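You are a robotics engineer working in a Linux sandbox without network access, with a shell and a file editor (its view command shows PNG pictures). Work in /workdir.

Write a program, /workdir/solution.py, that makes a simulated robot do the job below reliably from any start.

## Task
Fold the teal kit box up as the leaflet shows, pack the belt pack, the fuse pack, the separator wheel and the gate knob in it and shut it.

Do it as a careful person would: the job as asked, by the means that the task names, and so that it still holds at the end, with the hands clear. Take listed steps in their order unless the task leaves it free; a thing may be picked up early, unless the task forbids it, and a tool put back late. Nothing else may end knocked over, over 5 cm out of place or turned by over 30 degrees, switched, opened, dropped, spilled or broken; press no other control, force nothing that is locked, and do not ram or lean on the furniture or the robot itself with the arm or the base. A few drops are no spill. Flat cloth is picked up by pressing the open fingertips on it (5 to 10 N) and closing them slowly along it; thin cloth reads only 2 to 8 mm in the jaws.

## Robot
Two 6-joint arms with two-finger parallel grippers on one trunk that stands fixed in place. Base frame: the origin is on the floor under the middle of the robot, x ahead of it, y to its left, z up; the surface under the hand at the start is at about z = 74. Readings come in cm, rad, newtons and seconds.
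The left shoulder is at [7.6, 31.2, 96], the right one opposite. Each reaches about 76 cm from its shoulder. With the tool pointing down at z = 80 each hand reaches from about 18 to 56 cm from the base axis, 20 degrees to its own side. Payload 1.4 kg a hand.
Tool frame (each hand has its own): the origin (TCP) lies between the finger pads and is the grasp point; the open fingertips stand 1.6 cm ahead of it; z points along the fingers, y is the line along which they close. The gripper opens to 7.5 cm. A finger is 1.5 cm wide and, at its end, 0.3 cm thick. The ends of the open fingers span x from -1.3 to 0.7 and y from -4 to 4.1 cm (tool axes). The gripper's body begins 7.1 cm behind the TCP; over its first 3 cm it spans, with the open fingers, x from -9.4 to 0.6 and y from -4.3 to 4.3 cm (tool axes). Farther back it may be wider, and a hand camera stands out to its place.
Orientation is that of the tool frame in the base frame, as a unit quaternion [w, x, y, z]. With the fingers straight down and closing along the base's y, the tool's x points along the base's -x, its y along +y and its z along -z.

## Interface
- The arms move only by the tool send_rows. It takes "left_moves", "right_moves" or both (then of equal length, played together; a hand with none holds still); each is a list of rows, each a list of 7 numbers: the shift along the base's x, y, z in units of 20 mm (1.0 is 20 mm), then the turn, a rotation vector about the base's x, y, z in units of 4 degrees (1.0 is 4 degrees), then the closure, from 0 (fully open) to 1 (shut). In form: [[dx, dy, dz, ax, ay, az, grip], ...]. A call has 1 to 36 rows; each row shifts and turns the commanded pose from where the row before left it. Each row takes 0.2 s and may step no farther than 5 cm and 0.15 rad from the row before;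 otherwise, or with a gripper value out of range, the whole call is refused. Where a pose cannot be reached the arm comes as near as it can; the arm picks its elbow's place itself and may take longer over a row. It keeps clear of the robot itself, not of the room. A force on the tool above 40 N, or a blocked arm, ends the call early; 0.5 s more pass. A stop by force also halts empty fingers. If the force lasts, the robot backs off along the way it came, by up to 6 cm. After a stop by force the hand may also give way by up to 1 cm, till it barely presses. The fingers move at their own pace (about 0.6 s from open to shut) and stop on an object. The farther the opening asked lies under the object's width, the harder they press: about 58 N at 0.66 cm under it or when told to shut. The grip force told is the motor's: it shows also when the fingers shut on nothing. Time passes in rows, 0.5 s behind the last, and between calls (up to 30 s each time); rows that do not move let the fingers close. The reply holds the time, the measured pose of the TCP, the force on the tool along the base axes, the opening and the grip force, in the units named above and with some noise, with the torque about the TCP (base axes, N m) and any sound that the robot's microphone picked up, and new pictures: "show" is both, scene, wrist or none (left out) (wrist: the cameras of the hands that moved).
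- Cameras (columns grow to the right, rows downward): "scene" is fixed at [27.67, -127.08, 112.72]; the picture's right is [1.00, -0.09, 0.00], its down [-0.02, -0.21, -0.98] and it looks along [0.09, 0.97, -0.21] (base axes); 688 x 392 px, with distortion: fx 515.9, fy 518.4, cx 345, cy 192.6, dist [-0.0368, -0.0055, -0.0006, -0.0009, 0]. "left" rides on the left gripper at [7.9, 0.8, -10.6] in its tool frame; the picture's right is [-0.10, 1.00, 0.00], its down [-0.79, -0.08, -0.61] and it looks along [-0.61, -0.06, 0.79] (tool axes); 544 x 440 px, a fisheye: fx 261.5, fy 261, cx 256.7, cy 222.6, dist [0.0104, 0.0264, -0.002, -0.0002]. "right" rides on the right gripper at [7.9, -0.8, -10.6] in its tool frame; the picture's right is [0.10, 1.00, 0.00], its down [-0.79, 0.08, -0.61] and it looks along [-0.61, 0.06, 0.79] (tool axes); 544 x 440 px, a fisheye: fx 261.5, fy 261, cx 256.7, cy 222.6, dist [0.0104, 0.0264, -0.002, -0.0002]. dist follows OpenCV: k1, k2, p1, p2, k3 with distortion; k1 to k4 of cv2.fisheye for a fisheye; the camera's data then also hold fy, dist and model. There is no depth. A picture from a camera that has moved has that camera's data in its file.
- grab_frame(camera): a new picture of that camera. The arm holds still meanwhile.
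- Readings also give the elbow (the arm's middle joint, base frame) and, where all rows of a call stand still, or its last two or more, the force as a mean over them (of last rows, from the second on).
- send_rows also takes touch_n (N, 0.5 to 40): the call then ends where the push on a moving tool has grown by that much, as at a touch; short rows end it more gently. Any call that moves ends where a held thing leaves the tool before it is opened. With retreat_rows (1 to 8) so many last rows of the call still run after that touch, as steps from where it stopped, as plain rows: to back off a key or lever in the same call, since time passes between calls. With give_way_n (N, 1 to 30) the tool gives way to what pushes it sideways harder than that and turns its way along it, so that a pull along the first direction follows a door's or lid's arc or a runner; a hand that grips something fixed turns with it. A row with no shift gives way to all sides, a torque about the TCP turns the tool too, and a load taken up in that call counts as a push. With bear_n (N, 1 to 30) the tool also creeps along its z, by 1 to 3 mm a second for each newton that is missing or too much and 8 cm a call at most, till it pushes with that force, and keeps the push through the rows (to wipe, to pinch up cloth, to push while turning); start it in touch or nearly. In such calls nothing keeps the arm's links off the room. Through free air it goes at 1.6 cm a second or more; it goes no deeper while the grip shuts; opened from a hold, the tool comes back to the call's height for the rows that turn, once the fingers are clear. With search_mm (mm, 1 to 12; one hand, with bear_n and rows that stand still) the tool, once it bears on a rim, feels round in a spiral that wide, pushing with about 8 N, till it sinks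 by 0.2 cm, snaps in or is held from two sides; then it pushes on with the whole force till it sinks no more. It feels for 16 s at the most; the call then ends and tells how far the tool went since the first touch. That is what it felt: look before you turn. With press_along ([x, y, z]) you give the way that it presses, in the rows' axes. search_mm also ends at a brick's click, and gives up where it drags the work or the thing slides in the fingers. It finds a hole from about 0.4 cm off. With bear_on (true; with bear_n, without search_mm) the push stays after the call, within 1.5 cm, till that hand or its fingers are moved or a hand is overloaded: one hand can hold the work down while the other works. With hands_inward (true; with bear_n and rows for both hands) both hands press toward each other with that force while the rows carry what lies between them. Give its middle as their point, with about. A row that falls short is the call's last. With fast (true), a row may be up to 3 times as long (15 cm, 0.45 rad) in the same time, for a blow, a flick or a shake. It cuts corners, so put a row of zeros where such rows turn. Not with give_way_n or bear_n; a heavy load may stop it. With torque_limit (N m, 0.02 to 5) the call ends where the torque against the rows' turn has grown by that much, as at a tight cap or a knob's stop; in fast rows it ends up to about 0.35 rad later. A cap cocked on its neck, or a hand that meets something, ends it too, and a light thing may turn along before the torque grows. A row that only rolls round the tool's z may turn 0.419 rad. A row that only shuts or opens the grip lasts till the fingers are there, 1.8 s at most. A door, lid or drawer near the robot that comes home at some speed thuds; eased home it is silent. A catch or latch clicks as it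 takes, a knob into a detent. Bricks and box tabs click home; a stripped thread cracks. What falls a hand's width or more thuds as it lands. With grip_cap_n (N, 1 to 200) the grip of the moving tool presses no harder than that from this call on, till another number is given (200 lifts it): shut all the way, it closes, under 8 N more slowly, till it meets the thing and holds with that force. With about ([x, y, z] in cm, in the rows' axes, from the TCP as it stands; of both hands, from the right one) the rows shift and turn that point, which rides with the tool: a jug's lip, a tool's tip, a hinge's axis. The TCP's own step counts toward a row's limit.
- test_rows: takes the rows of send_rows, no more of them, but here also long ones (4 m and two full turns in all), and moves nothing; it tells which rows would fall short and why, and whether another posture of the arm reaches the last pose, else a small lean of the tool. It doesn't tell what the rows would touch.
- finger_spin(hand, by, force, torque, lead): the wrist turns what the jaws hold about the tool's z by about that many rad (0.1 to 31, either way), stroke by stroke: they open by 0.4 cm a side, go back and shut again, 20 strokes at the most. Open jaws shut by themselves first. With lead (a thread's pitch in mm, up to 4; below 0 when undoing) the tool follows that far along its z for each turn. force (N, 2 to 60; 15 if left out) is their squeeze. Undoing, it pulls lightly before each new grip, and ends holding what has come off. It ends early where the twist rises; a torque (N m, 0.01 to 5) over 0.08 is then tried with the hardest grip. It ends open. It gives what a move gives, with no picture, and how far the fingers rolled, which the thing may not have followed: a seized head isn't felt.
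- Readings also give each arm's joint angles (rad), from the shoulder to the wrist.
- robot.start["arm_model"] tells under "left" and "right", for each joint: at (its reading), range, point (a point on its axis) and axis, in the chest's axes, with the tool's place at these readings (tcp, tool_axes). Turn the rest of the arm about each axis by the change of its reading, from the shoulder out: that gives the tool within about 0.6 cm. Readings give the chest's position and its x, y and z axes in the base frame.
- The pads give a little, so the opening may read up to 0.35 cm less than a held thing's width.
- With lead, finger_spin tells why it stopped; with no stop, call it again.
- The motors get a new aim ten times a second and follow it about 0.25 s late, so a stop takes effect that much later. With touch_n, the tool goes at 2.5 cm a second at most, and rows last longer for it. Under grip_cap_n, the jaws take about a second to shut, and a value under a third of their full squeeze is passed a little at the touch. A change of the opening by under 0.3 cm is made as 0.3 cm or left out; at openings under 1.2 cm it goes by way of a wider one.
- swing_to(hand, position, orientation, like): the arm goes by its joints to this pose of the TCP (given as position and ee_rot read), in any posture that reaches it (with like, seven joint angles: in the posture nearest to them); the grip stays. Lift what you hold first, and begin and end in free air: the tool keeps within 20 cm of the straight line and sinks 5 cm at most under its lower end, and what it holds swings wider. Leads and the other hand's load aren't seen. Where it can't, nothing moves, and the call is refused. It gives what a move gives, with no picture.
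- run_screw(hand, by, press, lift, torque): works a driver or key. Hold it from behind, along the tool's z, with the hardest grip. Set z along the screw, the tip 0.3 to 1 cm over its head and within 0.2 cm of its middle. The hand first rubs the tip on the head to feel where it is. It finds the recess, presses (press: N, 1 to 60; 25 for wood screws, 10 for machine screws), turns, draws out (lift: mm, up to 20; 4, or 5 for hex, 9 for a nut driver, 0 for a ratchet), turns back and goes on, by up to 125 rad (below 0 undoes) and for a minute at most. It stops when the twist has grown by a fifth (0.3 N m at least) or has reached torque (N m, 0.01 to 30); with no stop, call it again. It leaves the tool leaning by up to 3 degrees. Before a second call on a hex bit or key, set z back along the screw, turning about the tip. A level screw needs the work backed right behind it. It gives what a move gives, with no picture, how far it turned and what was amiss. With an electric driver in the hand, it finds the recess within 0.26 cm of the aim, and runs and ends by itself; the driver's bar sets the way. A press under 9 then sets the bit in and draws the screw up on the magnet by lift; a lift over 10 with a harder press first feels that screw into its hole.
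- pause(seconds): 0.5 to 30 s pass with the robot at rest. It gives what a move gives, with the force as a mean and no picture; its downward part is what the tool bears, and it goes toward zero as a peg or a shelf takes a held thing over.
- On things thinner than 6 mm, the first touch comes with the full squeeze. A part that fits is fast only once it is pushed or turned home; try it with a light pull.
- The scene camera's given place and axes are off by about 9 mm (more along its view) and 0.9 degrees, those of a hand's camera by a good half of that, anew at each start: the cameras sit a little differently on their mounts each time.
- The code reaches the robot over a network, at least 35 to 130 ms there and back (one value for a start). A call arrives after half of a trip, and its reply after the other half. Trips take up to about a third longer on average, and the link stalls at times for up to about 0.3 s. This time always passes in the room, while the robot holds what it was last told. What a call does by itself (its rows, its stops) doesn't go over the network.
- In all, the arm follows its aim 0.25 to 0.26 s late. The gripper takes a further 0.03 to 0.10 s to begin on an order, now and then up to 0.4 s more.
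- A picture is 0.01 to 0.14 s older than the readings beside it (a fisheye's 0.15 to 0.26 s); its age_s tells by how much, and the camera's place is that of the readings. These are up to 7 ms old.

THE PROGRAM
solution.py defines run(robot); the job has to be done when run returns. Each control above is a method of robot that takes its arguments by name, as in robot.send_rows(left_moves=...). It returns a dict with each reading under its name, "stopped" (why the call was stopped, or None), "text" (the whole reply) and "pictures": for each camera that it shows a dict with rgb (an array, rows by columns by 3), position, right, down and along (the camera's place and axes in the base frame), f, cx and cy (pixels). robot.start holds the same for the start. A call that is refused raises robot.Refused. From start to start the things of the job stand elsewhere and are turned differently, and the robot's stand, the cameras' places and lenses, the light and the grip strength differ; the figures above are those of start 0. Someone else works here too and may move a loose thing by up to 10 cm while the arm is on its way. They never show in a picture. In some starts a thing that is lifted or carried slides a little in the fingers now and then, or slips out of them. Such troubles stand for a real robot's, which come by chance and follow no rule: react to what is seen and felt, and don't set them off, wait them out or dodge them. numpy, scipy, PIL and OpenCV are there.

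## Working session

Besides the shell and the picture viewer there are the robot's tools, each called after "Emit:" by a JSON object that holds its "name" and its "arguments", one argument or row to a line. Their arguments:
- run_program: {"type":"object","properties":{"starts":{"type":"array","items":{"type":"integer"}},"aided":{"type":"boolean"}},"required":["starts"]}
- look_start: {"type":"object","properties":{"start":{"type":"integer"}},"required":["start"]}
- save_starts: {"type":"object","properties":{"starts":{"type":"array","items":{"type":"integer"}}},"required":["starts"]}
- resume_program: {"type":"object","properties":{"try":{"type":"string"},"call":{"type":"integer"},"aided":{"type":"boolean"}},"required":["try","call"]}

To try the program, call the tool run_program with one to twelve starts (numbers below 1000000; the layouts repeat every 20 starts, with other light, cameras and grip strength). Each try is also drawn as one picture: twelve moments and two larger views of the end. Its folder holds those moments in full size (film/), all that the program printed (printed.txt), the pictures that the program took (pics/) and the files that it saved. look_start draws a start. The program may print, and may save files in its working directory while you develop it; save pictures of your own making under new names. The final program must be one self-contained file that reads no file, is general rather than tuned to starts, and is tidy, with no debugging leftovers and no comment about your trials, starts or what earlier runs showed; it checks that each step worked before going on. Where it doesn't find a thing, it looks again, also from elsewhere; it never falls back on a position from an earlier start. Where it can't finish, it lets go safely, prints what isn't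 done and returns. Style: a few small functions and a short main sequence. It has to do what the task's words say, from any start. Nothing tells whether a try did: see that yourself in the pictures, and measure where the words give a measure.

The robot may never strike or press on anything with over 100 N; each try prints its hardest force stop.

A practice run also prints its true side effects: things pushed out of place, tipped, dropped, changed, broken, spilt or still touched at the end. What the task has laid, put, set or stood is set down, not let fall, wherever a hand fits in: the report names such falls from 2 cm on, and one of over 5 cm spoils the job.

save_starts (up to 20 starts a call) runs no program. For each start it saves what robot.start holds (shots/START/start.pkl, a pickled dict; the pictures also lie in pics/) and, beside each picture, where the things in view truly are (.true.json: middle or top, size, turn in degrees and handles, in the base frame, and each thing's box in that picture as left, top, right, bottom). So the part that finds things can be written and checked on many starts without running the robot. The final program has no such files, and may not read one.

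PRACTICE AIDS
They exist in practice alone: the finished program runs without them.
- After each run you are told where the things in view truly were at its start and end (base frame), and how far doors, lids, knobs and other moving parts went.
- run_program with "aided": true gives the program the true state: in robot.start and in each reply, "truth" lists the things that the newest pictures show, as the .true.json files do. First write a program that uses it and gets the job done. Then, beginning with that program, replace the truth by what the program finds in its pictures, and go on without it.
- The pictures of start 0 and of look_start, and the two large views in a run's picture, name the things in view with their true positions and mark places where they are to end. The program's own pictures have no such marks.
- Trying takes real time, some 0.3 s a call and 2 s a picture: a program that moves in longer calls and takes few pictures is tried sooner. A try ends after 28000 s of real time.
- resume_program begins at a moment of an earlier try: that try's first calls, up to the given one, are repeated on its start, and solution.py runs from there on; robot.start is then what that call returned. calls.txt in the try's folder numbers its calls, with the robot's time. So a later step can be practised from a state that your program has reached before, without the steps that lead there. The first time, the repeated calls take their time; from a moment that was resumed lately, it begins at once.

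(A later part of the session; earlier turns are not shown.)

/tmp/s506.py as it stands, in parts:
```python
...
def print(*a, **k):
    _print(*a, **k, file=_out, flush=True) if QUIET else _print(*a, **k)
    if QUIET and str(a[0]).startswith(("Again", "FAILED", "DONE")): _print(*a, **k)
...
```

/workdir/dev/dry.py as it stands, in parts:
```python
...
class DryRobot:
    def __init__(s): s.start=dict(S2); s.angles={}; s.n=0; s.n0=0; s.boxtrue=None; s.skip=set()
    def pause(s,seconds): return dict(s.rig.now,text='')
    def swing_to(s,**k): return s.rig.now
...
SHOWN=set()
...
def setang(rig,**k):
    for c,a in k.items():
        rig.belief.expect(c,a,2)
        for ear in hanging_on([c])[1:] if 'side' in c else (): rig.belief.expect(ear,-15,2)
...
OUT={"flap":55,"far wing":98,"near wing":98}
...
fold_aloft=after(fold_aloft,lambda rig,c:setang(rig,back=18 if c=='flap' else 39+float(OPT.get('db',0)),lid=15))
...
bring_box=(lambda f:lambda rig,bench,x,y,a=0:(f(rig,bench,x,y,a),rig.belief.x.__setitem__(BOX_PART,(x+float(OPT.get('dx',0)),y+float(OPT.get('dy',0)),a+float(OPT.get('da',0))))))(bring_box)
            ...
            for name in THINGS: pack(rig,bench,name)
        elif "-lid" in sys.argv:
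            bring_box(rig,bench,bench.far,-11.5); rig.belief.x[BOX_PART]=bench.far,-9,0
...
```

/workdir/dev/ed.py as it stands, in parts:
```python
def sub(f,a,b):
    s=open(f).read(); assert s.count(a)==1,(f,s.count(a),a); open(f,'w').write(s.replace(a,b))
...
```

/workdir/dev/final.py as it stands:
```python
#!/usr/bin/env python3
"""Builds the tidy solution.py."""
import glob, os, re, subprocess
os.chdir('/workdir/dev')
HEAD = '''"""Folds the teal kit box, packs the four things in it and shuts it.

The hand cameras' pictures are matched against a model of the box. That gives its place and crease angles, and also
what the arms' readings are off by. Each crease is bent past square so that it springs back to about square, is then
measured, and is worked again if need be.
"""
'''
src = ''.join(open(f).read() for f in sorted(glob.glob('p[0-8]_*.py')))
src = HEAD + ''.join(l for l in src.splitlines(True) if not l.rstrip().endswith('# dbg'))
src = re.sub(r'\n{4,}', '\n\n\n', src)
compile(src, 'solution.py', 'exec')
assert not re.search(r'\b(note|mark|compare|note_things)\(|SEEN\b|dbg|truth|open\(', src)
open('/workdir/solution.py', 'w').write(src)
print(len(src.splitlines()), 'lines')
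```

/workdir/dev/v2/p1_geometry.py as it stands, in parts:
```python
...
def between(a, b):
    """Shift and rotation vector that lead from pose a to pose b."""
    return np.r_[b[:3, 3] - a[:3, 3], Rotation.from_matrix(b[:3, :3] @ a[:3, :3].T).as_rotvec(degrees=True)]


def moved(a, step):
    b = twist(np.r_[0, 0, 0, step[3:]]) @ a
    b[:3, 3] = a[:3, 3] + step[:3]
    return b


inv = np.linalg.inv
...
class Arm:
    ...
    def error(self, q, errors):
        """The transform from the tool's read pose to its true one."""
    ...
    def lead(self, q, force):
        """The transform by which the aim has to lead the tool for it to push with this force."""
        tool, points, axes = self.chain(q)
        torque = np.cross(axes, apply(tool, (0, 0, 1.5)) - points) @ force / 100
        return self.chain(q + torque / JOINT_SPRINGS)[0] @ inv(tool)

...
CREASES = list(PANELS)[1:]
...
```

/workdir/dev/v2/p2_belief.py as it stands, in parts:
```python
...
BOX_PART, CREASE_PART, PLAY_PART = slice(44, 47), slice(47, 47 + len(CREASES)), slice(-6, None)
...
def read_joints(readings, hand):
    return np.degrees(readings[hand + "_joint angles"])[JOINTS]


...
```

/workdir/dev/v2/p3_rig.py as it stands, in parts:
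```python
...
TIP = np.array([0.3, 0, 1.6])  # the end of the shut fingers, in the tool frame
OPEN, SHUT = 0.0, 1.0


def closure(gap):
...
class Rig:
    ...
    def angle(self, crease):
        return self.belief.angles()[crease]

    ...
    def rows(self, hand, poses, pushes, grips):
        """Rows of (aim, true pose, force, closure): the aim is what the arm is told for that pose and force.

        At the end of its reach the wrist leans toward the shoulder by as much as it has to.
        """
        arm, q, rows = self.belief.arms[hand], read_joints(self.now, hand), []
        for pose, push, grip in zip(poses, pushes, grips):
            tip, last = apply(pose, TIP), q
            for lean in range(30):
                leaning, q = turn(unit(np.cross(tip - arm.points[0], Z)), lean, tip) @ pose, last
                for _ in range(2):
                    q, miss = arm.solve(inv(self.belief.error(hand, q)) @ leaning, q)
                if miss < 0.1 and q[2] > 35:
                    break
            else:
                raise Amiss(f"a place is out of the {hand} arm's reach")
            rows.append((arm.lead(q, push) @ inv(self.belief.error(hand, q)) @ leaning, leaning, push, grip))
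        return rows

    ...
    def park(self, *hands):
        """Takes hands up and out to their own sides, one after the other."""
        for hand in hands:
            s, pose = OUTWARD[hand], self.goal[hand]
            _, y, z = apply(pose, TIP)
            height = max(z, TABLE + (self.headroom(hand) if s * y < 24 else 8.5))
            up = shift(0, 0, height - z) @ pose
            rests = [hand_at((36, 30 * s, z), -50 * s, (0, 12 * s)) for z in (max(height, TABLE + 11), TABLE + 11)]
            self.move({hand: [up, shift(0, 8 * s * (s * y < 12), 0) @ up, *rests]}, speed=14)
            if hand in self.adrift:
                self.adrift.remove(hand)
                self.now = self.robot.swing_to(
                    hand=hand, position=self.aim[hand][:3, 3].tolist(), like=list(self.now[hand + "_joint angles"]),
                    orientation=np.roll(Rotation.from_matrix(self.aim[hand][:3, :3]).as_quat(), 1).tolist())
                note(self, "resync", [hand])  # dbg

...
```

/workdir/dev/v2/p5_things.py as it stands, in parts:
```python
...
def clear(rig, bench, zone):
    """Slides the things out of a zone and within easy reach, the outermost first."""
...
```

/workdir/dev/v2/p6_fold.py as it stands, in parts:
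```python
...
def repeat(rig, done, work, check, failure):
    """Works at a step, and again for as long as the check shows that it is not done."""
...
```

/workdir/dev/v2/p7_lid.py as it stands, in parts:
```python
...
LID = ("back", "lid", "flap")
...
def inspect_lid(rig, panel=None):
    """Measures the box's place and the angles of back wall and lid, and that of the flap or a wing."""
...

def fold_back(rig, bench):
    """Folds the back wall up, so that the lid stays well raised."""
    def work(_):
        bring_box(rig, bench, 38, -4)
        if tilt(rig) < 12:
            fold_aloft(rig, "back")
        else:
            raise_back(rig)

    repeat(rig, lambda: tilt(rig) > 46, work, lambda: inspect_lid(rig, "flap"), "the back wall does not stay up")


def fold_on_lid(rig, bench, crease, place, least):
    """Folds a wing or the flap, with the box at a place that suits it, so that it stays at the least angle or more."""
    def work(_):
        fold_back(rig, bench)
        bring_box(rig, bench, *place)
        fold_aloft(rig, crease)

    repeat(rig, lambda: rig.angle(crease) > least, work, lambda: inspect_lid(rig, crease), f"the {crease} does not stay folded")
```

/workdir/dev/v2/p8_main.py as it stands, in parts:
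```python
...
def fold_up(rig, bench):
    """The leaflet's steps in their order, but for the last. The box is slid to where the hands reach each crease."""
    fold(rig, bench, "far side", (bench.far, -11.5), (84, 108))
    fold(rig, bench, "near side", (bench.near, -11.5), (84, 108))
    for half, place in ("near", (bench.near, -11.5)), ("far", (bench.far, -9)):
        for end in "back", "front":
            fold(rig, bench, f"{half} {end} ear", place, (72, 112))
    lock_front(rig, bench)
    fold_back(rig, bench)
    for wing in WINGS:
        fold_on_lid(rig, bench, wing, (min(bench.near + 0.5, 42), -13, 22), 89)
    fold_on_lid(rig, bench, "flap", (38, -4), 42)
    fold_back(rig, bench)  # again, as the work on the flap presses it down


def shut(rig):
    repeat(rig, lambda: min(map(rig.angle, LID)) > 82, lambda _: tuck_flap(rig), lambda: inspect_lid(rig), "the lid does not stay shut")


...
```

```bash
cd /workdir/dev; python3 - <<'E'
s=open('dry.py').read()
s=s.replace('''        elif "-lid" in sys.argv:''','''        elif "-again" in sys.argv:
            rig.belief.x[BOX_PART]=38,-4,0
            for state in [(41,21,f) for f in (51,40,30,15)]+[(45,25,45),(35,15,40),(20,12,35)]:
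                setang(rig,**{c:OUT.get(c,90) for c in CREASES}); setang(rig,**dict(zip(LID,state))); print("-----",state); SHOWN.clear(); fold_aloft(rig,"flap")
        elif "-lid" in sys.argv:''')
open('dry.py','w').write(s)
E
./dry.py 5 -again | cut -c1-250
```

```text
start 5
----- (41, 21, 51)
  flap fold_aloft:77>pinch_raised_lid:64>hold:36 rows 2 {'card': (0.3, 1, 'right', 'front')}
  flap fold_aloft:77>pinch_raised_lid:65>enter:29 rows 12 {'lim': (0, 10, 'left', 3), 'step': (-0.7, 8, 'left')}
  flap fold_aloft:77>pinch_raised_lid:67 rows 11 {'lim': (0, 2, 'left', 3)}
  flap fold_aloft:77>pinch_raised_lid:69 rows 1 {'lim': (1, 0, 'left', 3), 'card': (-0.3, 0, 'left', 'flap')}
  flap fold_aloft:80 rows 26 {'lim': (0, 0, 'left', 3), 'card': (-2.6, 24, 'left', 'flap')}
  flap fold_aloft:83 rows 11 {'card': (-2.5, 0, 'left', 'flap')}
  flap fold_aloft:89>park:180 rows 22 {'card': (-0.1, 0, 'right', 'front')}
----- (41, 21, 40)
  flap fold_aloft:77>pinch_raised_lid:64>hold:36 rows 2 {'card': (0.3, 1, 'right', 'front')}
  flap fold_aloft:77>pinch_raised_lid:65>enter:29 rows 11 {'lim': (0, 8, 'left', 3)}
  flap fold_aloft:77>pinch_raised_lid:67 rows 9 {'lim': (1, 0, 'left', 3)}
  flap fold_aloft:77>pinch_raised_lid:69 rows 1 {'lim': (3, 0, 'left', 3), 'card': (-0.2, 0, 'left', 'flap')}
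  flap fold_aloft:80 rows 25 {'lim': (3, 0, 'left', 3), 'card': (-2.1, 22, 'left', 'flap')}
  flap fold_aloft:83 rows 11 {'card': (-2.1, 2, 'left', 'flap')}
  flap fold_aloft:89>park:180 rows 22 {'card': (-0.1, 0, 'right', 'front')}
----- (41, 21, 30)
  flap fold_aloft:77>pinch_raised_lid:64>hold:36 rows 2 {'card': (0.3, 1, 'right', 'front')}
  flap fold_aloft:77>pinch_raised_lid:65>enter:29 rows 11 {'lim': (0, 8, 'left', 3)}
  flap fold_aloft:77>pinch_raised_lid:67 rows 9 {'lim': (0, 0, 'left', 3)}
  flap fold_aloft:77>pinch_raised_lid:69 rows 1 {'card': (-0.2, 0, 'left', 'flap')}
  flap fold_aloft:80 rows 25 {'card': (-1.8, 22, 'left', 'flap')}
  flap fold_aloft:83 rows 11 {'card': (-2.5, 2, 'left', 'flap')}
  flap fold_aloft:89>park:180 rows 22 {'card': (-0.1, 0, 'right', 'front')}
----- (41, 21, 15)
  flap fold_aloft:77>pinch_raised_lid:64>hold:36 rows 2 {'card': (0.3, 1, 'right', 'front')}
  flap fold_aloft:77>pinch_raised_lid:69 rows 1 {'card': (-0.2, 0, 'left', 'flap')}
  flap fold_aloft:80 rows 25 {'card': (-1.5, 20, 'left', 'flap')}
  flap fold_aloft:83 rows 11 {'card': (-1.8, 6, 'left', 'flap')}
  flap fold_aloft:89>park:180 rows 22 {'card': (-0.1, 0, 'right', 'front')}
----- (45, 25, 45)
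  flap fold_aloft:77>pinch_raised_lid:64>hold:36 rows 2 {'card': (0.3, 1, 'right', 'front')}
  flap fold_aloft:77>pinch_raised_lid:65>enter:29 rows 12 {'lim': (0, 8, 'left', 3), 'step': (-1.3, 8, 'left')}
  flap fold_aloft:77>pinch_raised_lid:67 rows 12 {'lim': (0, 0, 'left', 3)}
  flap fold_aloft:77>pinch_raised_lid:69 rows 2 {'lim': (1, 0, 'left', 3), 'card': (-0.4, 0, 'left', 'flap')}
  flap fold_aloft:80 rows 27 {'lim': (0, 0, 'left', 3), 'card': (-2.9, 26, 'left', 'flap')}
  flap fold_aloft:83 rows 11 {'card': (-2.9, 0, 'left', 'flap')}
  flap fold_aloft:89>park:180 rows 22 {'card': (-0.1, 0, 'right', 'front')}
----- (35, 15, 40)
  flap fold_aloft:77>pinch_raised_lid:64>hold:36 rows 2 {'card': (0.3, 1, 'right', 'front')}
  flap fold_aloft:77>pinch_raised_lid:67 rows 9 {'lim': (4, 0, 'left', 3)}
  flap fold_aloft:77>pinch_raised_lid:69 rows 1 {'card': (-0.2, 0, 'left', 'flap')}
  flap fold_aloft:80 rows 13 {'card': (-1.3, 12, 'left', 'far wing')}
  flap fold_aloft:83 rows 11 {'card': (-1.3, 0, 'left', 'far wing')}
  flap fold_aloft:84 rows 4 {'card': (0.6, 0, 'left', 'flap')}
  flap fold_aloft:89>park:180 rows 22 {'card': (-0.1, 0, 'right', 'front')}
----- (20, 12, 35)
  flap fold_aloft:77>pinch_raised_lid:64>hold:36 rows 2 {'card': (0.3, 1, 'right', 'front')}
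  flap fold_aloft:77>pinch_raised_lid:69 rows 1 {'card': (-0.2, 0, 'left', 'flap')}
  flap fold_aloft:84 rows 4 {'card': (-0.4, 0, 'left', 'flap')}
  flap fold_aloft:89>park:180 rows 22 {'card': (-0.1, 0, 'right', 'front')}
  calls 100
```

```bash
cd /workdir/runs/082_start123; grep -n swing_to calls.txt; n=$(grep -n swing_to calls.txt | head -1 | cut -d: -f1); sed -n "$((n-26)),$((n+8))p" calls.txt | tr '\n' ';'; echo; ls film; grep "@" ../083_start123/out.txt | tr '\n' ' '
```

```text
98:98 140.3 s swing_to
100:100 144.2 s swing_to
354:354 633.4 s swing_to
356:356 640.3 s swing_to
72 96.7 s pause;73 96.8 s grab_frame;74 98.6 s send_rows;75 100.0 s send_rows;76 101.3 s send_rows;77 106.0 s send_rows;78 107.8 s send_rows;79 110.3 s send_rows;80 111.4 s pause;81 111.6 s grab_frame;82 113.1 s pause;83 113.2 s grab_frame;84 116.0 s send_rows;85 118.1 s send_rows;86 120.8 s send_rows;87 121.9 s pause;88 122.0 s grab_frame;89 125.8 s send_rows;90 126.9 s pause;91 127.0 s grab_frame;92 128.8 s send_rows;93 130.6 s send_rows;94 131.4 s send_rows;95 133.0 s send_rows;96 135.2 s send_rows;97 139.5 s send_rows;98 140.3 s swing_to;99 143.4 s send_rows;100 144.2 s swing_to;101 146.4 s send_rows;102 147.6 s pause;103 147.7 s grab_frame;104 151.9 s send_rows;105 154.6 s send_rows;106 155.7 s pause;
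00_0s.png
01_49s.png
02_84s.png
03_140s.png
04_203s.png
05_315s.png
06_444s.png
07_644s.png
08_755s.png
09_933s.png
10_1095s.png
11_1314s.png
@ survey 32 @ far_side 135 @ near_side 200 @ near_back_ear 220 @ near_front_ear 240 @ far_back_ear 278 @ far_front_ear 298 @ rolled 382 @ front_wall 402 @ back_wall 465 @ far_wing 512 @ near_wing 548 @ flap 590 @ back_wall 608 @ belt 628 @ fuse 648 @ sepa 667 @ gate 686 @ lid 734 
```

View /workdir/runs/082_start123/film.png

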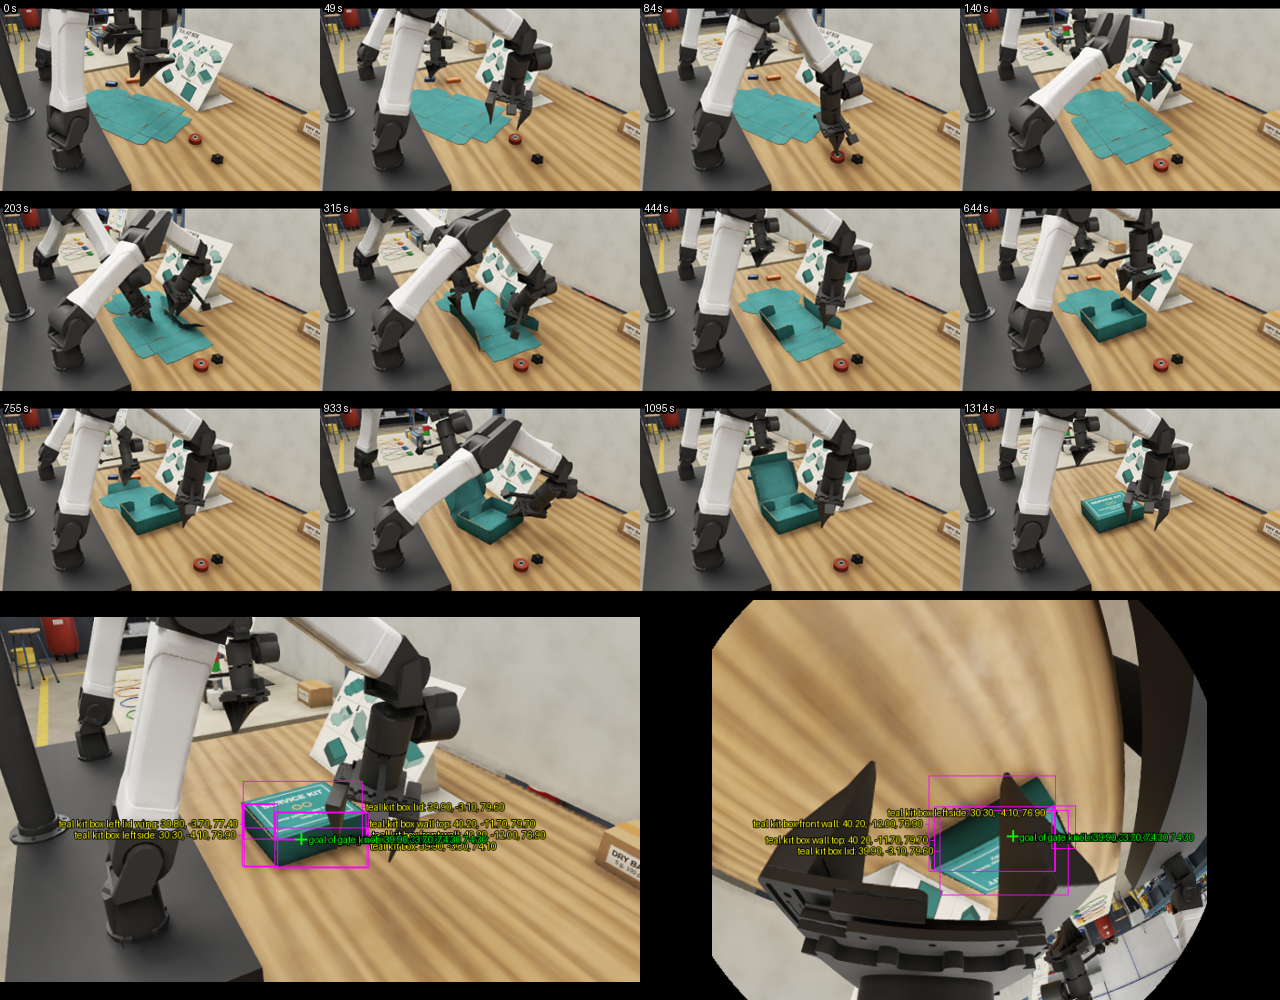

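```bash
cd /workdir/dev; python3 - <<'E'
from ed import *
sub('p3_rig.py','''        arm, q, rows = self.belief.arms[hand], read_joints(self.now, hand), []
''','''        arm, q, aim, rows = self.belief.arms[hand], read_joints(self.now, hand), self.aim[hand], []
''')
sub('p3_rig.py','''            rows.append((arm.lead(q, push) @ inv(self.belief.error(hand, q)) @ leaning, leaning, push, grip))
''','''            step = between(aim, arm.lead(q, push) @ inv(self.belief.error(hand, q)) @ leaning)
            aim = moved(aim, step / max(1, *np.linalg.norm(step.reshape(2, 3), axis=1) / LONGEST_ROW))
            rows.append((aim, leaning, push, grip))
''')
sub('p3_rig.py','''OPEN, SHUT = 0.0, 1.0
''','''OPEN, SHUT = 0.0, 1.0
LONGEST_ROW = 4.9, 8.5  # its shift and its turn
''')
sub('p3_rig.py','''                self.now = self.robot.swing_to(
                    hand=hand, position=self.aim[hand][:3, 3].tolist(), like=list(self.now[hand + "_joint angles"]),
                    orientation=np.roll(Rotation.from_matrix(self.aim[hand][:3, :3]).as_quat(), 1).tolist())
''','''                with contextlib.suppress(self.robot.Refused):
                    self.now = self.robot.swing_to(
                        hand=hand, position=self.aim[hand][:3, 3].tolist(), like=list(self.now[hand + "_joint angles"]),
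                        orientation=np.roll(Rotation.from_matrix(self.aim[hand][:3, :3]).as_quat(), 1).tolist())
''')
sub('p7_lid.py','''        fold_back(rig, bench)
        bring_box(rig, bench, *place)
        fold_aloft(rig, crease)

    repeat(rig, lambda: rig.angle(crease) > least, work, lambda: inspect_lid(rig, crease), f"the {crease} does not stay folded")
''','''        bring_box(rig, bench, *place)
        fold_aloft(rig, crease)

    def check():
        inspect_lid(rig, crease)
        fold_back(rig, bench)  # again, if the work has pressed it down

    repeat(rig, lambda: rig.angle(crease) > least, work, check, f"the {crease} does not stay folded")
''')
sub('p8_main.py','''    fold_on_lid(rig, bench, "flap", (38, -4), 42)
    fold_back(rig, bench)  # again, as the work on the flap presses it down
''','''    fold_on_lid(rig, bench, "flap", (38, -4), 38)
''')
E
sed -i 's/def __init__(s): s.start=dict(S2)/Refused=KeyError\n    def __init__(s): s.start=dict(S2)/' dry.py
./dry.py 5 -again | grep "step\|---\|FAIL" | cut -c1-200; ./dry.py 5 | cut -c1-170 | grep -v "'card'" | tail -20
cat > e47.py <<'E'
def main(rig, bench):
    fold_aloft(rig, "flap")
    inspect_lid(rig, "flap")
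    fold_back(rig, bench)
    shut(rig)
E
./mk.py e47.py 83:125 back_wall
```

```text
----- (41, 21, 51)
  flap fold_aloft:77>pinch_raised_lid:65>enter:29 rows 12 {'lim': (0, 10, 'left', 3), 'step': (0.1, 8, 'left')}
----- (41, 21, 40)
----- (41, 21, 30)
----- (41, 21, 15)
----- (45, 25, 45)
  flap fold_aloft:77>pinch_raised_lid:65>enter:29 rows 12 {'lim': (0, 8, 'left', 3), 'step': (0.1, 8, 'left')}
----- (35, 15, 40)
----- (20, 12, 35)
start 5
   slid separator wheel to [ 49. -45.]
   slid belt pack to [51. 37.]
   slid fuse pack to [39. 36.]
  far side fold_side:226>lift:169 rows 8 {'apart': (4.1, 7, 'aim', 5, 55)}
  roll_front roll_front:313>stand_sides:267 rows 6 {'apart': (4.1, 5, 'pose', 21, 50)}
  roll_front roll_front:313>stand_sides:270 rows 12 {'apart': (4.1, 0, 'pose', 21, 50)}
  back fold_aloft:77>pinch_flat_lid:50>lift:169 rows 6 {'apart': (3.5, 5, 'aim', 24, 11)}
  back fold_aloft:77>pinch_flat_lid:50>lift:173 rows 8 {'apart': (4.2, 0, 'aim', 25, 11)}
  back fold_aloft:77>pinch_flat_lid:51>stand:179 rows 12 {'apart': (3.9, 11, 'aim', 28, 11)}
  back fold_aloft:89>park:183 rows 15 {'lim': (3, 6, 'left', 3)}
  far wing fold_aloft:77>pinch_raised_lid:64>hold:35>enter:29 rows 13 {'lim': (0, 10, 'right', 3)}
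  near wing fold_aloft:77>pinch_raised_lid:64>hold:35>enter:29 rows 13 {'lim': (0, 10, 'right', 3)}
  near wing fold_aloft:77>pinch_raised_lid:67 rows 12 {'plate': (1.2, 11, 'aim', 'left')}
  flap fold_aloft:77>pinch_raised_lid:65>enter:29 rows 11 {'lim': (3, 6, 'left', 3)}
  flap check:185>raise_back:108>park:183 rows 18 {'lim': (4, 10, 'left', 3)}
  tuck_flap shut:20><lambda>:20>tuck_flap:132 rows 13 {'apart': (4.4, 12, 'aim', 82, 14)}
  tuck_flap shut:20><lambda>:20>tuck_flap:133 rows 7 {'apart': (3.7, 6, 'aim', 82, 82)}
  tuck_flap shut:20><lambda>:20>tuck_flap:135 rows 20 {'apart': (4.1, 0, 'aim', 15, 17)}
  calls 457
resume 083_start125 592
```

Emit:
{"name": "resume_program", "arguments": {
  "try": "083_start125",
  "call": 592,
  "aided": true
}}

```text
start 125: the program ran to its end; ended at 1223 s after 96 calls; force stops 0; side effects: none; picture: runs/084_start125/film.png
truly, at the start (base frame, cm): teal kit box middle [46.4, -11.5, 74.1], turned 38.0 degrees; belt pack middle [57.7, 38.9, 74.9], turned 67.0 degrees; teal kit box inside top [46.3, -11.4, 74.3], turned 38.0 degrees; fuse pack middle [62.5, 17.1, 74.8], turned 37.0 degrees; separator wheel middle [62.2, -45.1, 74.9], turned 90.0 degrees; gate knob middle [35.7, -42.0, 75.0], turned -61.0 degrees; teal kit box left lid wing middle [24.2, -1.3, 74.1], turned to 0.0 degrees (shut 90.0, open 0.0); teal kit box lid middle [33.4, 5.4, 74.1], turned to -0.0 degrees (shut 90.0, open 0.0); teal kit box lid flap middle [27.3, 13.2, 74.1], turned to 0.0 degrees (shut 90.0, open 0.0); teal kit box left back ear middle [30.0, -10.6, 74.1], turned to 0.0 degrees (shut 90.0, open 0.0); teal kit box back wall middle [39.7, -2.9, 74.1], turned to -0.0 degrees (shut 90.0, open 0.0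); teal kit box right lid wing middle [42.1, 12.5, 74.1], turned to 0.0 degrees (shut 90.0, open 0.0); teal kit box left side middle [36.6, -19.1, 74.1], turned to 0.0 degrees (shut 90.0, open 0.0); teal kit box right back ear middle [49.7, 4.6, 74.1], turned to 0.0 degrees (shut 90.0, open 0.0); teal kit box left front ear middle [43.2, -27.6, 74.1], turned to -0.0 degrees (shut 90.0, open 0.0); teal kit box front wall middle [53.1, -20.2, 74.1], turned to -0.0 degrees (shut 90.0, open 0.0)
truly, at the end (base frame, cm): belt pack middle [50.9, 37.4, 74.9], turned 66.0 degrees; fuse pack middle [39.8, 36.7, 74.8], turned 47.0 degrees; separator wheel middle [50.0, -45.4, 74.9], turned 82.0 degrees; gate knob middle [35.7, -42.0, 75.0], turned -61.0 degrees; teal kit box wall top middle [38.1, -11.8, 79.7], turned to 85.7 degrees (shut 90.0, open 0.0); teal kit box front wall middle [38.1, -12.1, 76.9], turned to 89.5 degrees (shut 90.0, open 0.0); teal kit box inner wall middle [38.1, -11.4, 77.0], turned to 93.6 degrees (shut 90.0, open 0.0); teal kit box left front ear middle [31.4, -11.7, 76.9], turned to 89.6 degrees (shut 90.0, open 0.0); teal kit box lid flap middle [38.1, -10.9, 77.4], turned to 87.8 degrees (shut 90.0, open 0.0); teal kit box back wall middle [38.1, 4.4, 76.9], turned to 87.7 degrees (shut 90.0, open 0.0); teal kit box lid middle [38.1, -3.2, 79.7], turned to 91.9 degrees (shut 90.0, open 0.0); teal kit box left back ear middle [31.4, 3.9, 76.9], turned to 89.6 degrees (shut 90.0, open 0.0); teal kit box left lid wing middle [29.1, -3.6, 77.6], turned to 94.2 degrees (shut 90.0, open 0.0); teal kit box left side middle [28.4, -3.9, 76.9], turned to 89.2 degrees (shut 90.0, open 0.0); teal kit box right side middle [47.8, -3.9, 76.9], turned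 to 89.9 degrees (shut 90.0, open 0.0)
truly, parts that move: teal kit box left lid wing turns from 90 (shut) to 0 (open) degrees: 0 at the start, -0.1 to 158.9 on the way, 94.2 at the end; teal kit box lid turns from 90 (shut) to 0 (open) degrees: -0 at the start, -0.2 to 91.9 on the way, 91.9 at the end; teal kit box lid flap turns from 90 (shut) to 0 (open) degrees: 0 at the start, -53.2 to 111.7 on the way, 87.8 at the end; teal kit box left back ear turns from 90 (shut) to 0 (open) degrees: 0 at the start, -21.5 to 172 on the way, 89.6 at the end; teal kit box back wall turns from 90 (shut) to 0 (open) degrees: -0 at the start, -0.1 to 90.5 on the way, 87.7 at the end; teal kit box right lid wing turns from 90 (shut) to 0 (open) degrees: 0 at the start, 0 to 159.8 on the way, 94.9 at the end; teal kit box left side turns from 90 (shut) to 0 (open) degrees: 0 at the start, 0 to 144 on the way, 89.2 at the end; teal kit box right back ear turns from 90 (shut) to 0 (open) degrees: 0 at the start, -47 to 172 on the way, 90 at the end
DONE
```

```bash
cd /workdir/dev; ./final.py; cp ../solution.py v2/solution.py; cp p[0-8]_*.py v2/
```

```text
1620 lines
```

Emit:
{"name": "run_program", "arguments": {
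  "starts": [130,131,132,133,134,135,136,137,138,139]
}}

```text
start 130: the program ran to its end; ended at 1225 s after 632 calls; force stops 0; side effects: none; picture: runs/085_start130/film.png
truly, at the start (base frame, cm): teal kit box middle [47.8, 1.0, 74.1], turned 16.0 degrees; belt pack middle [67.3, 29.4, 74.9], turned 149.0 degrees; teal kit box inside top [47.8, 1.1, 74.3], turned 16.0 degrees; fuse pack middle [45.1, 40.4, 74.8], turned 40.0 degrees; separator wheel middle [40.0, -41.3, 74.9], turned -16.0 degrees; gate knob middle [46.2, -29.6, 75.0], turned -157.0 degrees; teal kit box left front ear middle [38.9, -12.8, 74.1], turned to -0.0 degrees (shut 90.0, open 0.0); teal kit box left side middle [35.9, -2.5, 74.1], turned to 0.0 degrees (shut 90.0, open 0.0); teal kit box wall top middle [51.8, -12.5, 74.1], turned to -0.0 degrees (shut 90.0, open 0.0); teal kit box front wall middle [50.9, -9.5, 74.1], turned to -0.0 degrees (shut 90.0, open 0.0); teal kit box inner wall middle [52.6, -15.4, 74.1], turned to -0.0 degrees (shut 90.0, open 0.0); teal kit box lid flap middle [39.1, 31.0, 74.1], turned to 0.0 degrees (shut 90.0, open 0.0); teal kit box left back ear middle [32.9, 7.9, 74.1], turned to 0.0 degrees (shut 90.0, open 0.0); teal kit box right front ear middle [62.8, -5.9, 74.1], turned to -0.0 degrees (shut 90.0, open 0.0); teal kit box back wall middle [44.8, 11.5, 74.1], turned to -0.0 degrees (shut 90.0, open 0.0); teal kit box lid middle [41.9, 21.5, 74.1], turned to 0.0 degrees (shut 90.0, open 0.0)
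truly, at the end (base frame, cm): teal kit box middle [39.4, -3.7, 74.1], turned 1.0 degrees; belt pack middle [42.5, -0.7, 75.2], turned -179.0 degrees; teal kit box inside top [39.4, -3.5, 74.3], turned 1.0 degrees; fuse pack middle [34.6, -0.7, 75.1], turned 1.0 degrees; separator wheel middle [42.7, -7.7, 75.2], turned 79.0 degrees; gate knob middle [35.7, -8.0, 75.3], turned -82.0 degrees; teal kit box wall top middle [39.6, -11.5, 79.7], turned to 86.7 degrees (shut 90.0, open 0.0); teal kit box front wall middle [39.6, -11.9, 76.9], turned to 89.5 degrees (shut 90.0, open 0.0); teal kit box inner wall middle [39.6, -11.1, 77.0], turned to 92.5 degrees (shut 90.0, open 0.0); teal kit box lid flap middle [39.6, -10.7, 77.0], turned to 86.5 degrees (shut 90.0, open 0.0); teal kit box back wall middle [39.2, 4.6, 76.9], turned to 87.8 degrees (shut 90.0, open 0.0); teal kit box left back ear middle [32.5, 4.0, 76.9], turned to 89.6 degrees (shut 90.0, open 0.0); teal kit box lid middle [39.4, -3.0, 79.5], turned to 93.3 degrees (shut 90.0, open 0.0); teal kit box right back ear middle [46.0, 4.3, 76.9], turned to 89.6 degrees (shut 90.0, open 0.0); teal kit box left side middle [29.7, -3.9, 76.9], turned to 89.5 degrees (shut 90.0, open 0.0); teal kit box left lid wing middle [30.3, -3.5, 77.4], turned to 93.5 degrees (shut 90.0, open 0.0)
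truly, parts that move: teal kit box left front ear turns from 90 (shut) to 0 (open) degrees: -0 at the start, -23.8 to 172 on the way, 89.6 at the end; teal kit box left side turns from 90 (shut) to 0 (open) degrees: 0 at the start, 0 to 144.9 on the way, 89.5 at the end; teal kit box wall top turns from 90 (shut) to 0 (open) degrees: -0 at the start, -0.3 to 97.2 on the way, 86.7 at the end; teal kit box front wall turns from 90 (shut) to 0 (open) degrees: -0 at the start, -0.1 to 90.5 on the way, 89.5 at the end; teal kit box inner wall turns from 90 (shut) to 0 (open) degrees: -0 at the start, -0 to 110.1 on the way, 92.5 at the end; teal kit box lid flap turns from 90 (shut) to 0 (open) degrees: 0 at the start, -53.3 to 100.7 on the way, 86.5 at the end; teal kit box left back ear turns from 90 (shut) to 0 (open) degrees: 0 at the start, -23.8 to 171.9 on the way, 89.6 at the end; teal kit box right front ear turns from 90 (shut) to 0 (open) degrees: -0 at the start, -37 to 172 on the way, 89.6 at the end
The box is folded, packed and shut.

start 131: the program ran to its end; ended at 1382 s after 693 calls; force stops 0; side effects: none; picture: runs/085_start131/film.png
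truly, at the start (base frame, cm): teal kit box middle [35.7, -9.2, 74.1], turned 33.0 degrees; belt pack middle [51.6, 26.7, 74.9], turned -54.0 degrees; teal kit box inside top [35.6, -9.1, 74.3], turned 33.0 degrees; fuse pack middle [41.0, 25.2, 74.8], turned -150.0 degrees; separator wheel middle [51.6, -45.4, 74.9], turned -73.0 degrees; gate knob middle [26.5, -46.7, 75.0], turned 159.0 degrees; teal kit box back wall middle [29.7, -0.1, 74.1], turned to -0.0 degrees (shut 90.0, open 0.0); teal kit box left front ear middle [31.2, -25.0, 74.1], turned to -0.0 degrees (shut 90.0, open 0.0); teal kit box lid middle [24.0, 8.6, 74.1], turned to -0.0 degrees (shut 90.0, open 0.0); teal kit box front wall middle [41.7, -18.4, 74.1], turned to -0.0 degrees (shut 90.0, open 0.0); teal kit box wall top middle [43.4, -21.0, 74.1], turned to -0.0 degrees (shut 90.0, open 0.0); teal kit box inner wall middle [45.1, -23.5, 74.1], turned to -0.0 degrees (shut 90.0, open 0.0); teal kit box left back ear middle [19.4, -7.1, 74.1], turned to 0.0 degrees (shut 90.0, open 0.0); teal kit box left side middle [25.3, -16.1, 74.1], turned to 0.0 degrees (shut 90.0, open 0.0); teal kit box left lid wing middle [14.3, 2.7, 74.1], turned to 0.0 degrees (shut 90.0, open 0.0); teal kit box right back ear middle [40.2, 6.6, 74.1], turned to 0.0 degrees (shut 90.0, open 0.0)
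truly, at the end (base frame, cm): teal kit box middle [39.4, -3.0, 74.1], turned 1.0 degrees; belt pack middle [42.8, -0.3, 75.2], turned 2.0 degrees; teal kit box inside top [39.4, -2.8, 74.3], turned 1.0 degrees; fuse pack middle [34.5, 0.0, 75.1], turned -179.0 degrees; separator wheel middle [42.8, -6.9, 75.2], turned 22.0 degrees; gate knob middle [35.9, -7.2, 75.3], turned -101.0 degrees; teal kit box wall top middle [39.6, -10.8, 79.7], turned to 86.2 degrees (shut 90.0, open 0.0); teal kit box front wall middle [39.6, -11.1, 76.9], turned to 89.5 degrees (shut 90.0, open 0.0); teal kit box inner wall middle [39.6, -10.4, 77.0], turned to 93.1 degrees (shut 90.0, open 0.0); teal kit box lid flap middle [39.6, -10.0, 77.5], turned to 87.9 degrees (shut 90.0, open 0.0); teal kit box right front ear middle [46.3, -10.7, 76.9], turned to 89.6 degrees (shut 90.0, open 0.0); teal kit box back wall middle [39.2, 5.3, 76.9], turned to 87.7 degrees (shut 90.0, open 0.0); teal kit box left back ear middle [32.5, 4.7, 76.9], turned to 89.5 degrees (shut 90.0, open 0.0); teal kit box lid middle [39.4, -2.2, 79.7], turned to 91.8 degrees (shut 90.0, open 0.0); teal kit box right back ear middle [46.0, 5.0, 76.9], turned to 89.5 degrees (shut 90.0, open 0.0); teal kit box left lid wing middle [30.3, -2.8, 77.6], turned to 93.2 degrees (shut 90.0, open 0.0)
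truly, parts that move: teal kit box back wall turns from 90 (shut) to 0 (open) degrees: -0 at the start, -0.1 to 90.5 on the way, 87.7 at the end; teal kit box left front ear turns from 90 (shut) to 0 (open) degrees: -0 at the start, -26.1 to 172 on the way, 89.6 at the end; teal kit box lid turns from 90 (shut) to 0 (open) degrees: -0 at the start, -0.1 to 91.8 on the way, 91.8 at the end; teal kit box front wall turns from 90 (shut) to 0 (open) degrees: -0 at the start, -0 to 90.5 on the way, 89.5 at the end; teal kit box wall top turns from 90 (shut) to 0 (open) degrees: -0 at the start, -0.5 to 96.7 on the way, 86.2 at the end; teal kit box inner wall turns from 90 (shut) to 0 (open) degrees: -0 at the start, -0 to 110.3 on the way, 93.1 at the end; teal kit box left back ear turns from 90 (shut) to 0 (open) degrees: 0 at the start, -26.1 to 172 on the way, 89.5 at the end; teal kit box left side turns from 90 (shut) to 0 (open) degrees: 0 at the start, 0 to 145.7 on the way, 89.2 at the end
The box is folded, packed and shut.

start 132: the program ran to its end; ended at 1492 s after 754 calls; force stops 5, the hardest at 46 N; side effects: none; picture: runs/085_start132/film.png
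truly, at the start (base frame, cm): teal kit box middle [45.2, -8.7, 74.1], turned -13.0 degrees; belt pack middle [60.1, 34.1, 74.9], turned 98.0 degrees; teal kit box inside top [45.2, -8.5, 74.3], turned -13.0 degrees; fuse pack middle [40.5, 32.1, 74.8], turned 124.0 degrees; separator wheel middle [51.0, -43.0, 74.9], turned -112.0 degrees; gate knob middle [56.8, -30.3, 75.0], turned -96.0 degrees; teal kit box left back ear middle [35.6, 4.6, 74.1], turned to 0.0 degrees (shut 90.0, open 0.0); teal kit box left lid wing middle [39.2, 15.0, 74.1], turned to 0.0 degrees (shut 90.0, open 0.0); teal kit box left side middle [33.1, -5.8, 74.1], turned to 0.0 degrees (shut 90.0, open 0.0); teal kit box back wall middle [47.7, 1.9, 74.1], turned to -0.0 degrees (shut 90.0, open 0.0); teal kit box lid middle [50.1, 12.1, 74.1], turned to 0.0 degrees (shut 90.0, open 0.0); teal kit box left front ear middle [30.7, -16.3, 74.1], turned to -0.0 degrees (shut 90.0, open 0.0); teal kit box lid flap middle [52.4, 21.7, 74.1], turned to 0.0 degrees (shut 90.0, open 0.0); teal kit box right back ear middle [59.7, -1.1, 74.1], turned to 0.0 degrees (shut 90.0, open 0.0); teal kit box front wall middle [42.7, -19.3, 74.1], turned to -0.0 degrees (shut 90.0, open 0.0); teal kit box right lid wing middle [61.2, 9.8, 74.1], turned to 0.0 degrees (shut 90.0, open 0.0)
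truly, at the end (base frame, cm): teal kit box middle [39.9, -16.4, 74.1], turned 30.0 degrees; belt pack middle [41.2, -12.2, 75.2], turned -150.0 degrees; teal kit box inside top [39.8, -16.2, 74.3], turned 30.0 degrees; fuse pack middle [34.3, -16.1, 75.1], turned -150.0 degrees; separator wheel middle [44.7, -18.0, 75.2], turned 9.0 degrees; gate knob middle [38.6, -21.2, 75.3], turned 10.0 degrees; teal kit box wall top middle [43.8, -23.2, 79.7], turned to 86.9 degrees (shut 90.0, open 0.0); teal kit box front wall middle [44.0, -23.4, 76.9], turned to 89.5 degrees (shut 90.0, open 0.0); teal kit box inner wall middle [43.6, -22.8, 77.0], turned to 92.3 degrees (shut 90.0, open 0.0); teal kit box left side middle [31.5, -21.2, 76.9], turned to 89.1 degrees (shut 90.0, open 0.0); teal kit box left lid wing middle [26.8, -12.0, 86.0], turned to 91.7 degrees (shut 90.0, open 0.0); teal kit box left back ear middle [30.1, -12.9, 76.9], turned to 88.7 degrees (shut 90.0, open 0.0); teal kit box right side middle [48.3, -11.5, 76.9], turned to 89.5 degrees (shut 90.0, open 0.0); teal kit box lid middle [33.7, -5.6, 85.6], turned to 44.3 degrees (shut 90.0, open 0.0); teal kit box back wall middle [34.8, -7.6, 76.1], turned to 43.7 degrees (shut 90.0, open 0.0); teal kit box right back ear middle [41.8, -6.2, 76.9], turned to 89.1 degrees (shut 90.0, open 0.0)
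truly, parts that move: teal kit box left back ear turns from 90 (shut) to 0 (open) degrees: 0 at the start, -27.9 to 172 on the way, 88.7 at the end; teal kit box left lid wing turns from 90 (shut) to 0 (open) degrees: 0 at the start, 0 to 158.5 on the way, 91.7 at the end; teal kit box left side turns from 90 (shut) to 0 (open) degrees: 0 at the start, 0 to 146.8 on the way, 89.1 at the end; teal kit box back wall turns from 90 (shut) to 0 (open) degrees: -0 at the start, -0.2 to 90.5 on the way, 43.7 at the end; teal kit box lid turns from 90 (shut) to 0 (open) degrees: 0 at the start, -0.2 to 88.9 on the way, 44.3 at the end; teal kit box left front ear turns from 90 (shut) to 0 (open) degrees: -0 at the start, -27.9 to 172 on the way, 89.6 at the end; teal kit box lid flap turns from 90 (shut) to 0 (open) degrees: 0 at the start, -54 to 74.8 on the way, -13 at the end; teal kit box right back ear turns from 90 (shut) to 0 (open) degrees: 0 at the start, -38.7 to 172 on the way, 89.1 at the end
Again: a move was stopped.
Again: a move was stopped.
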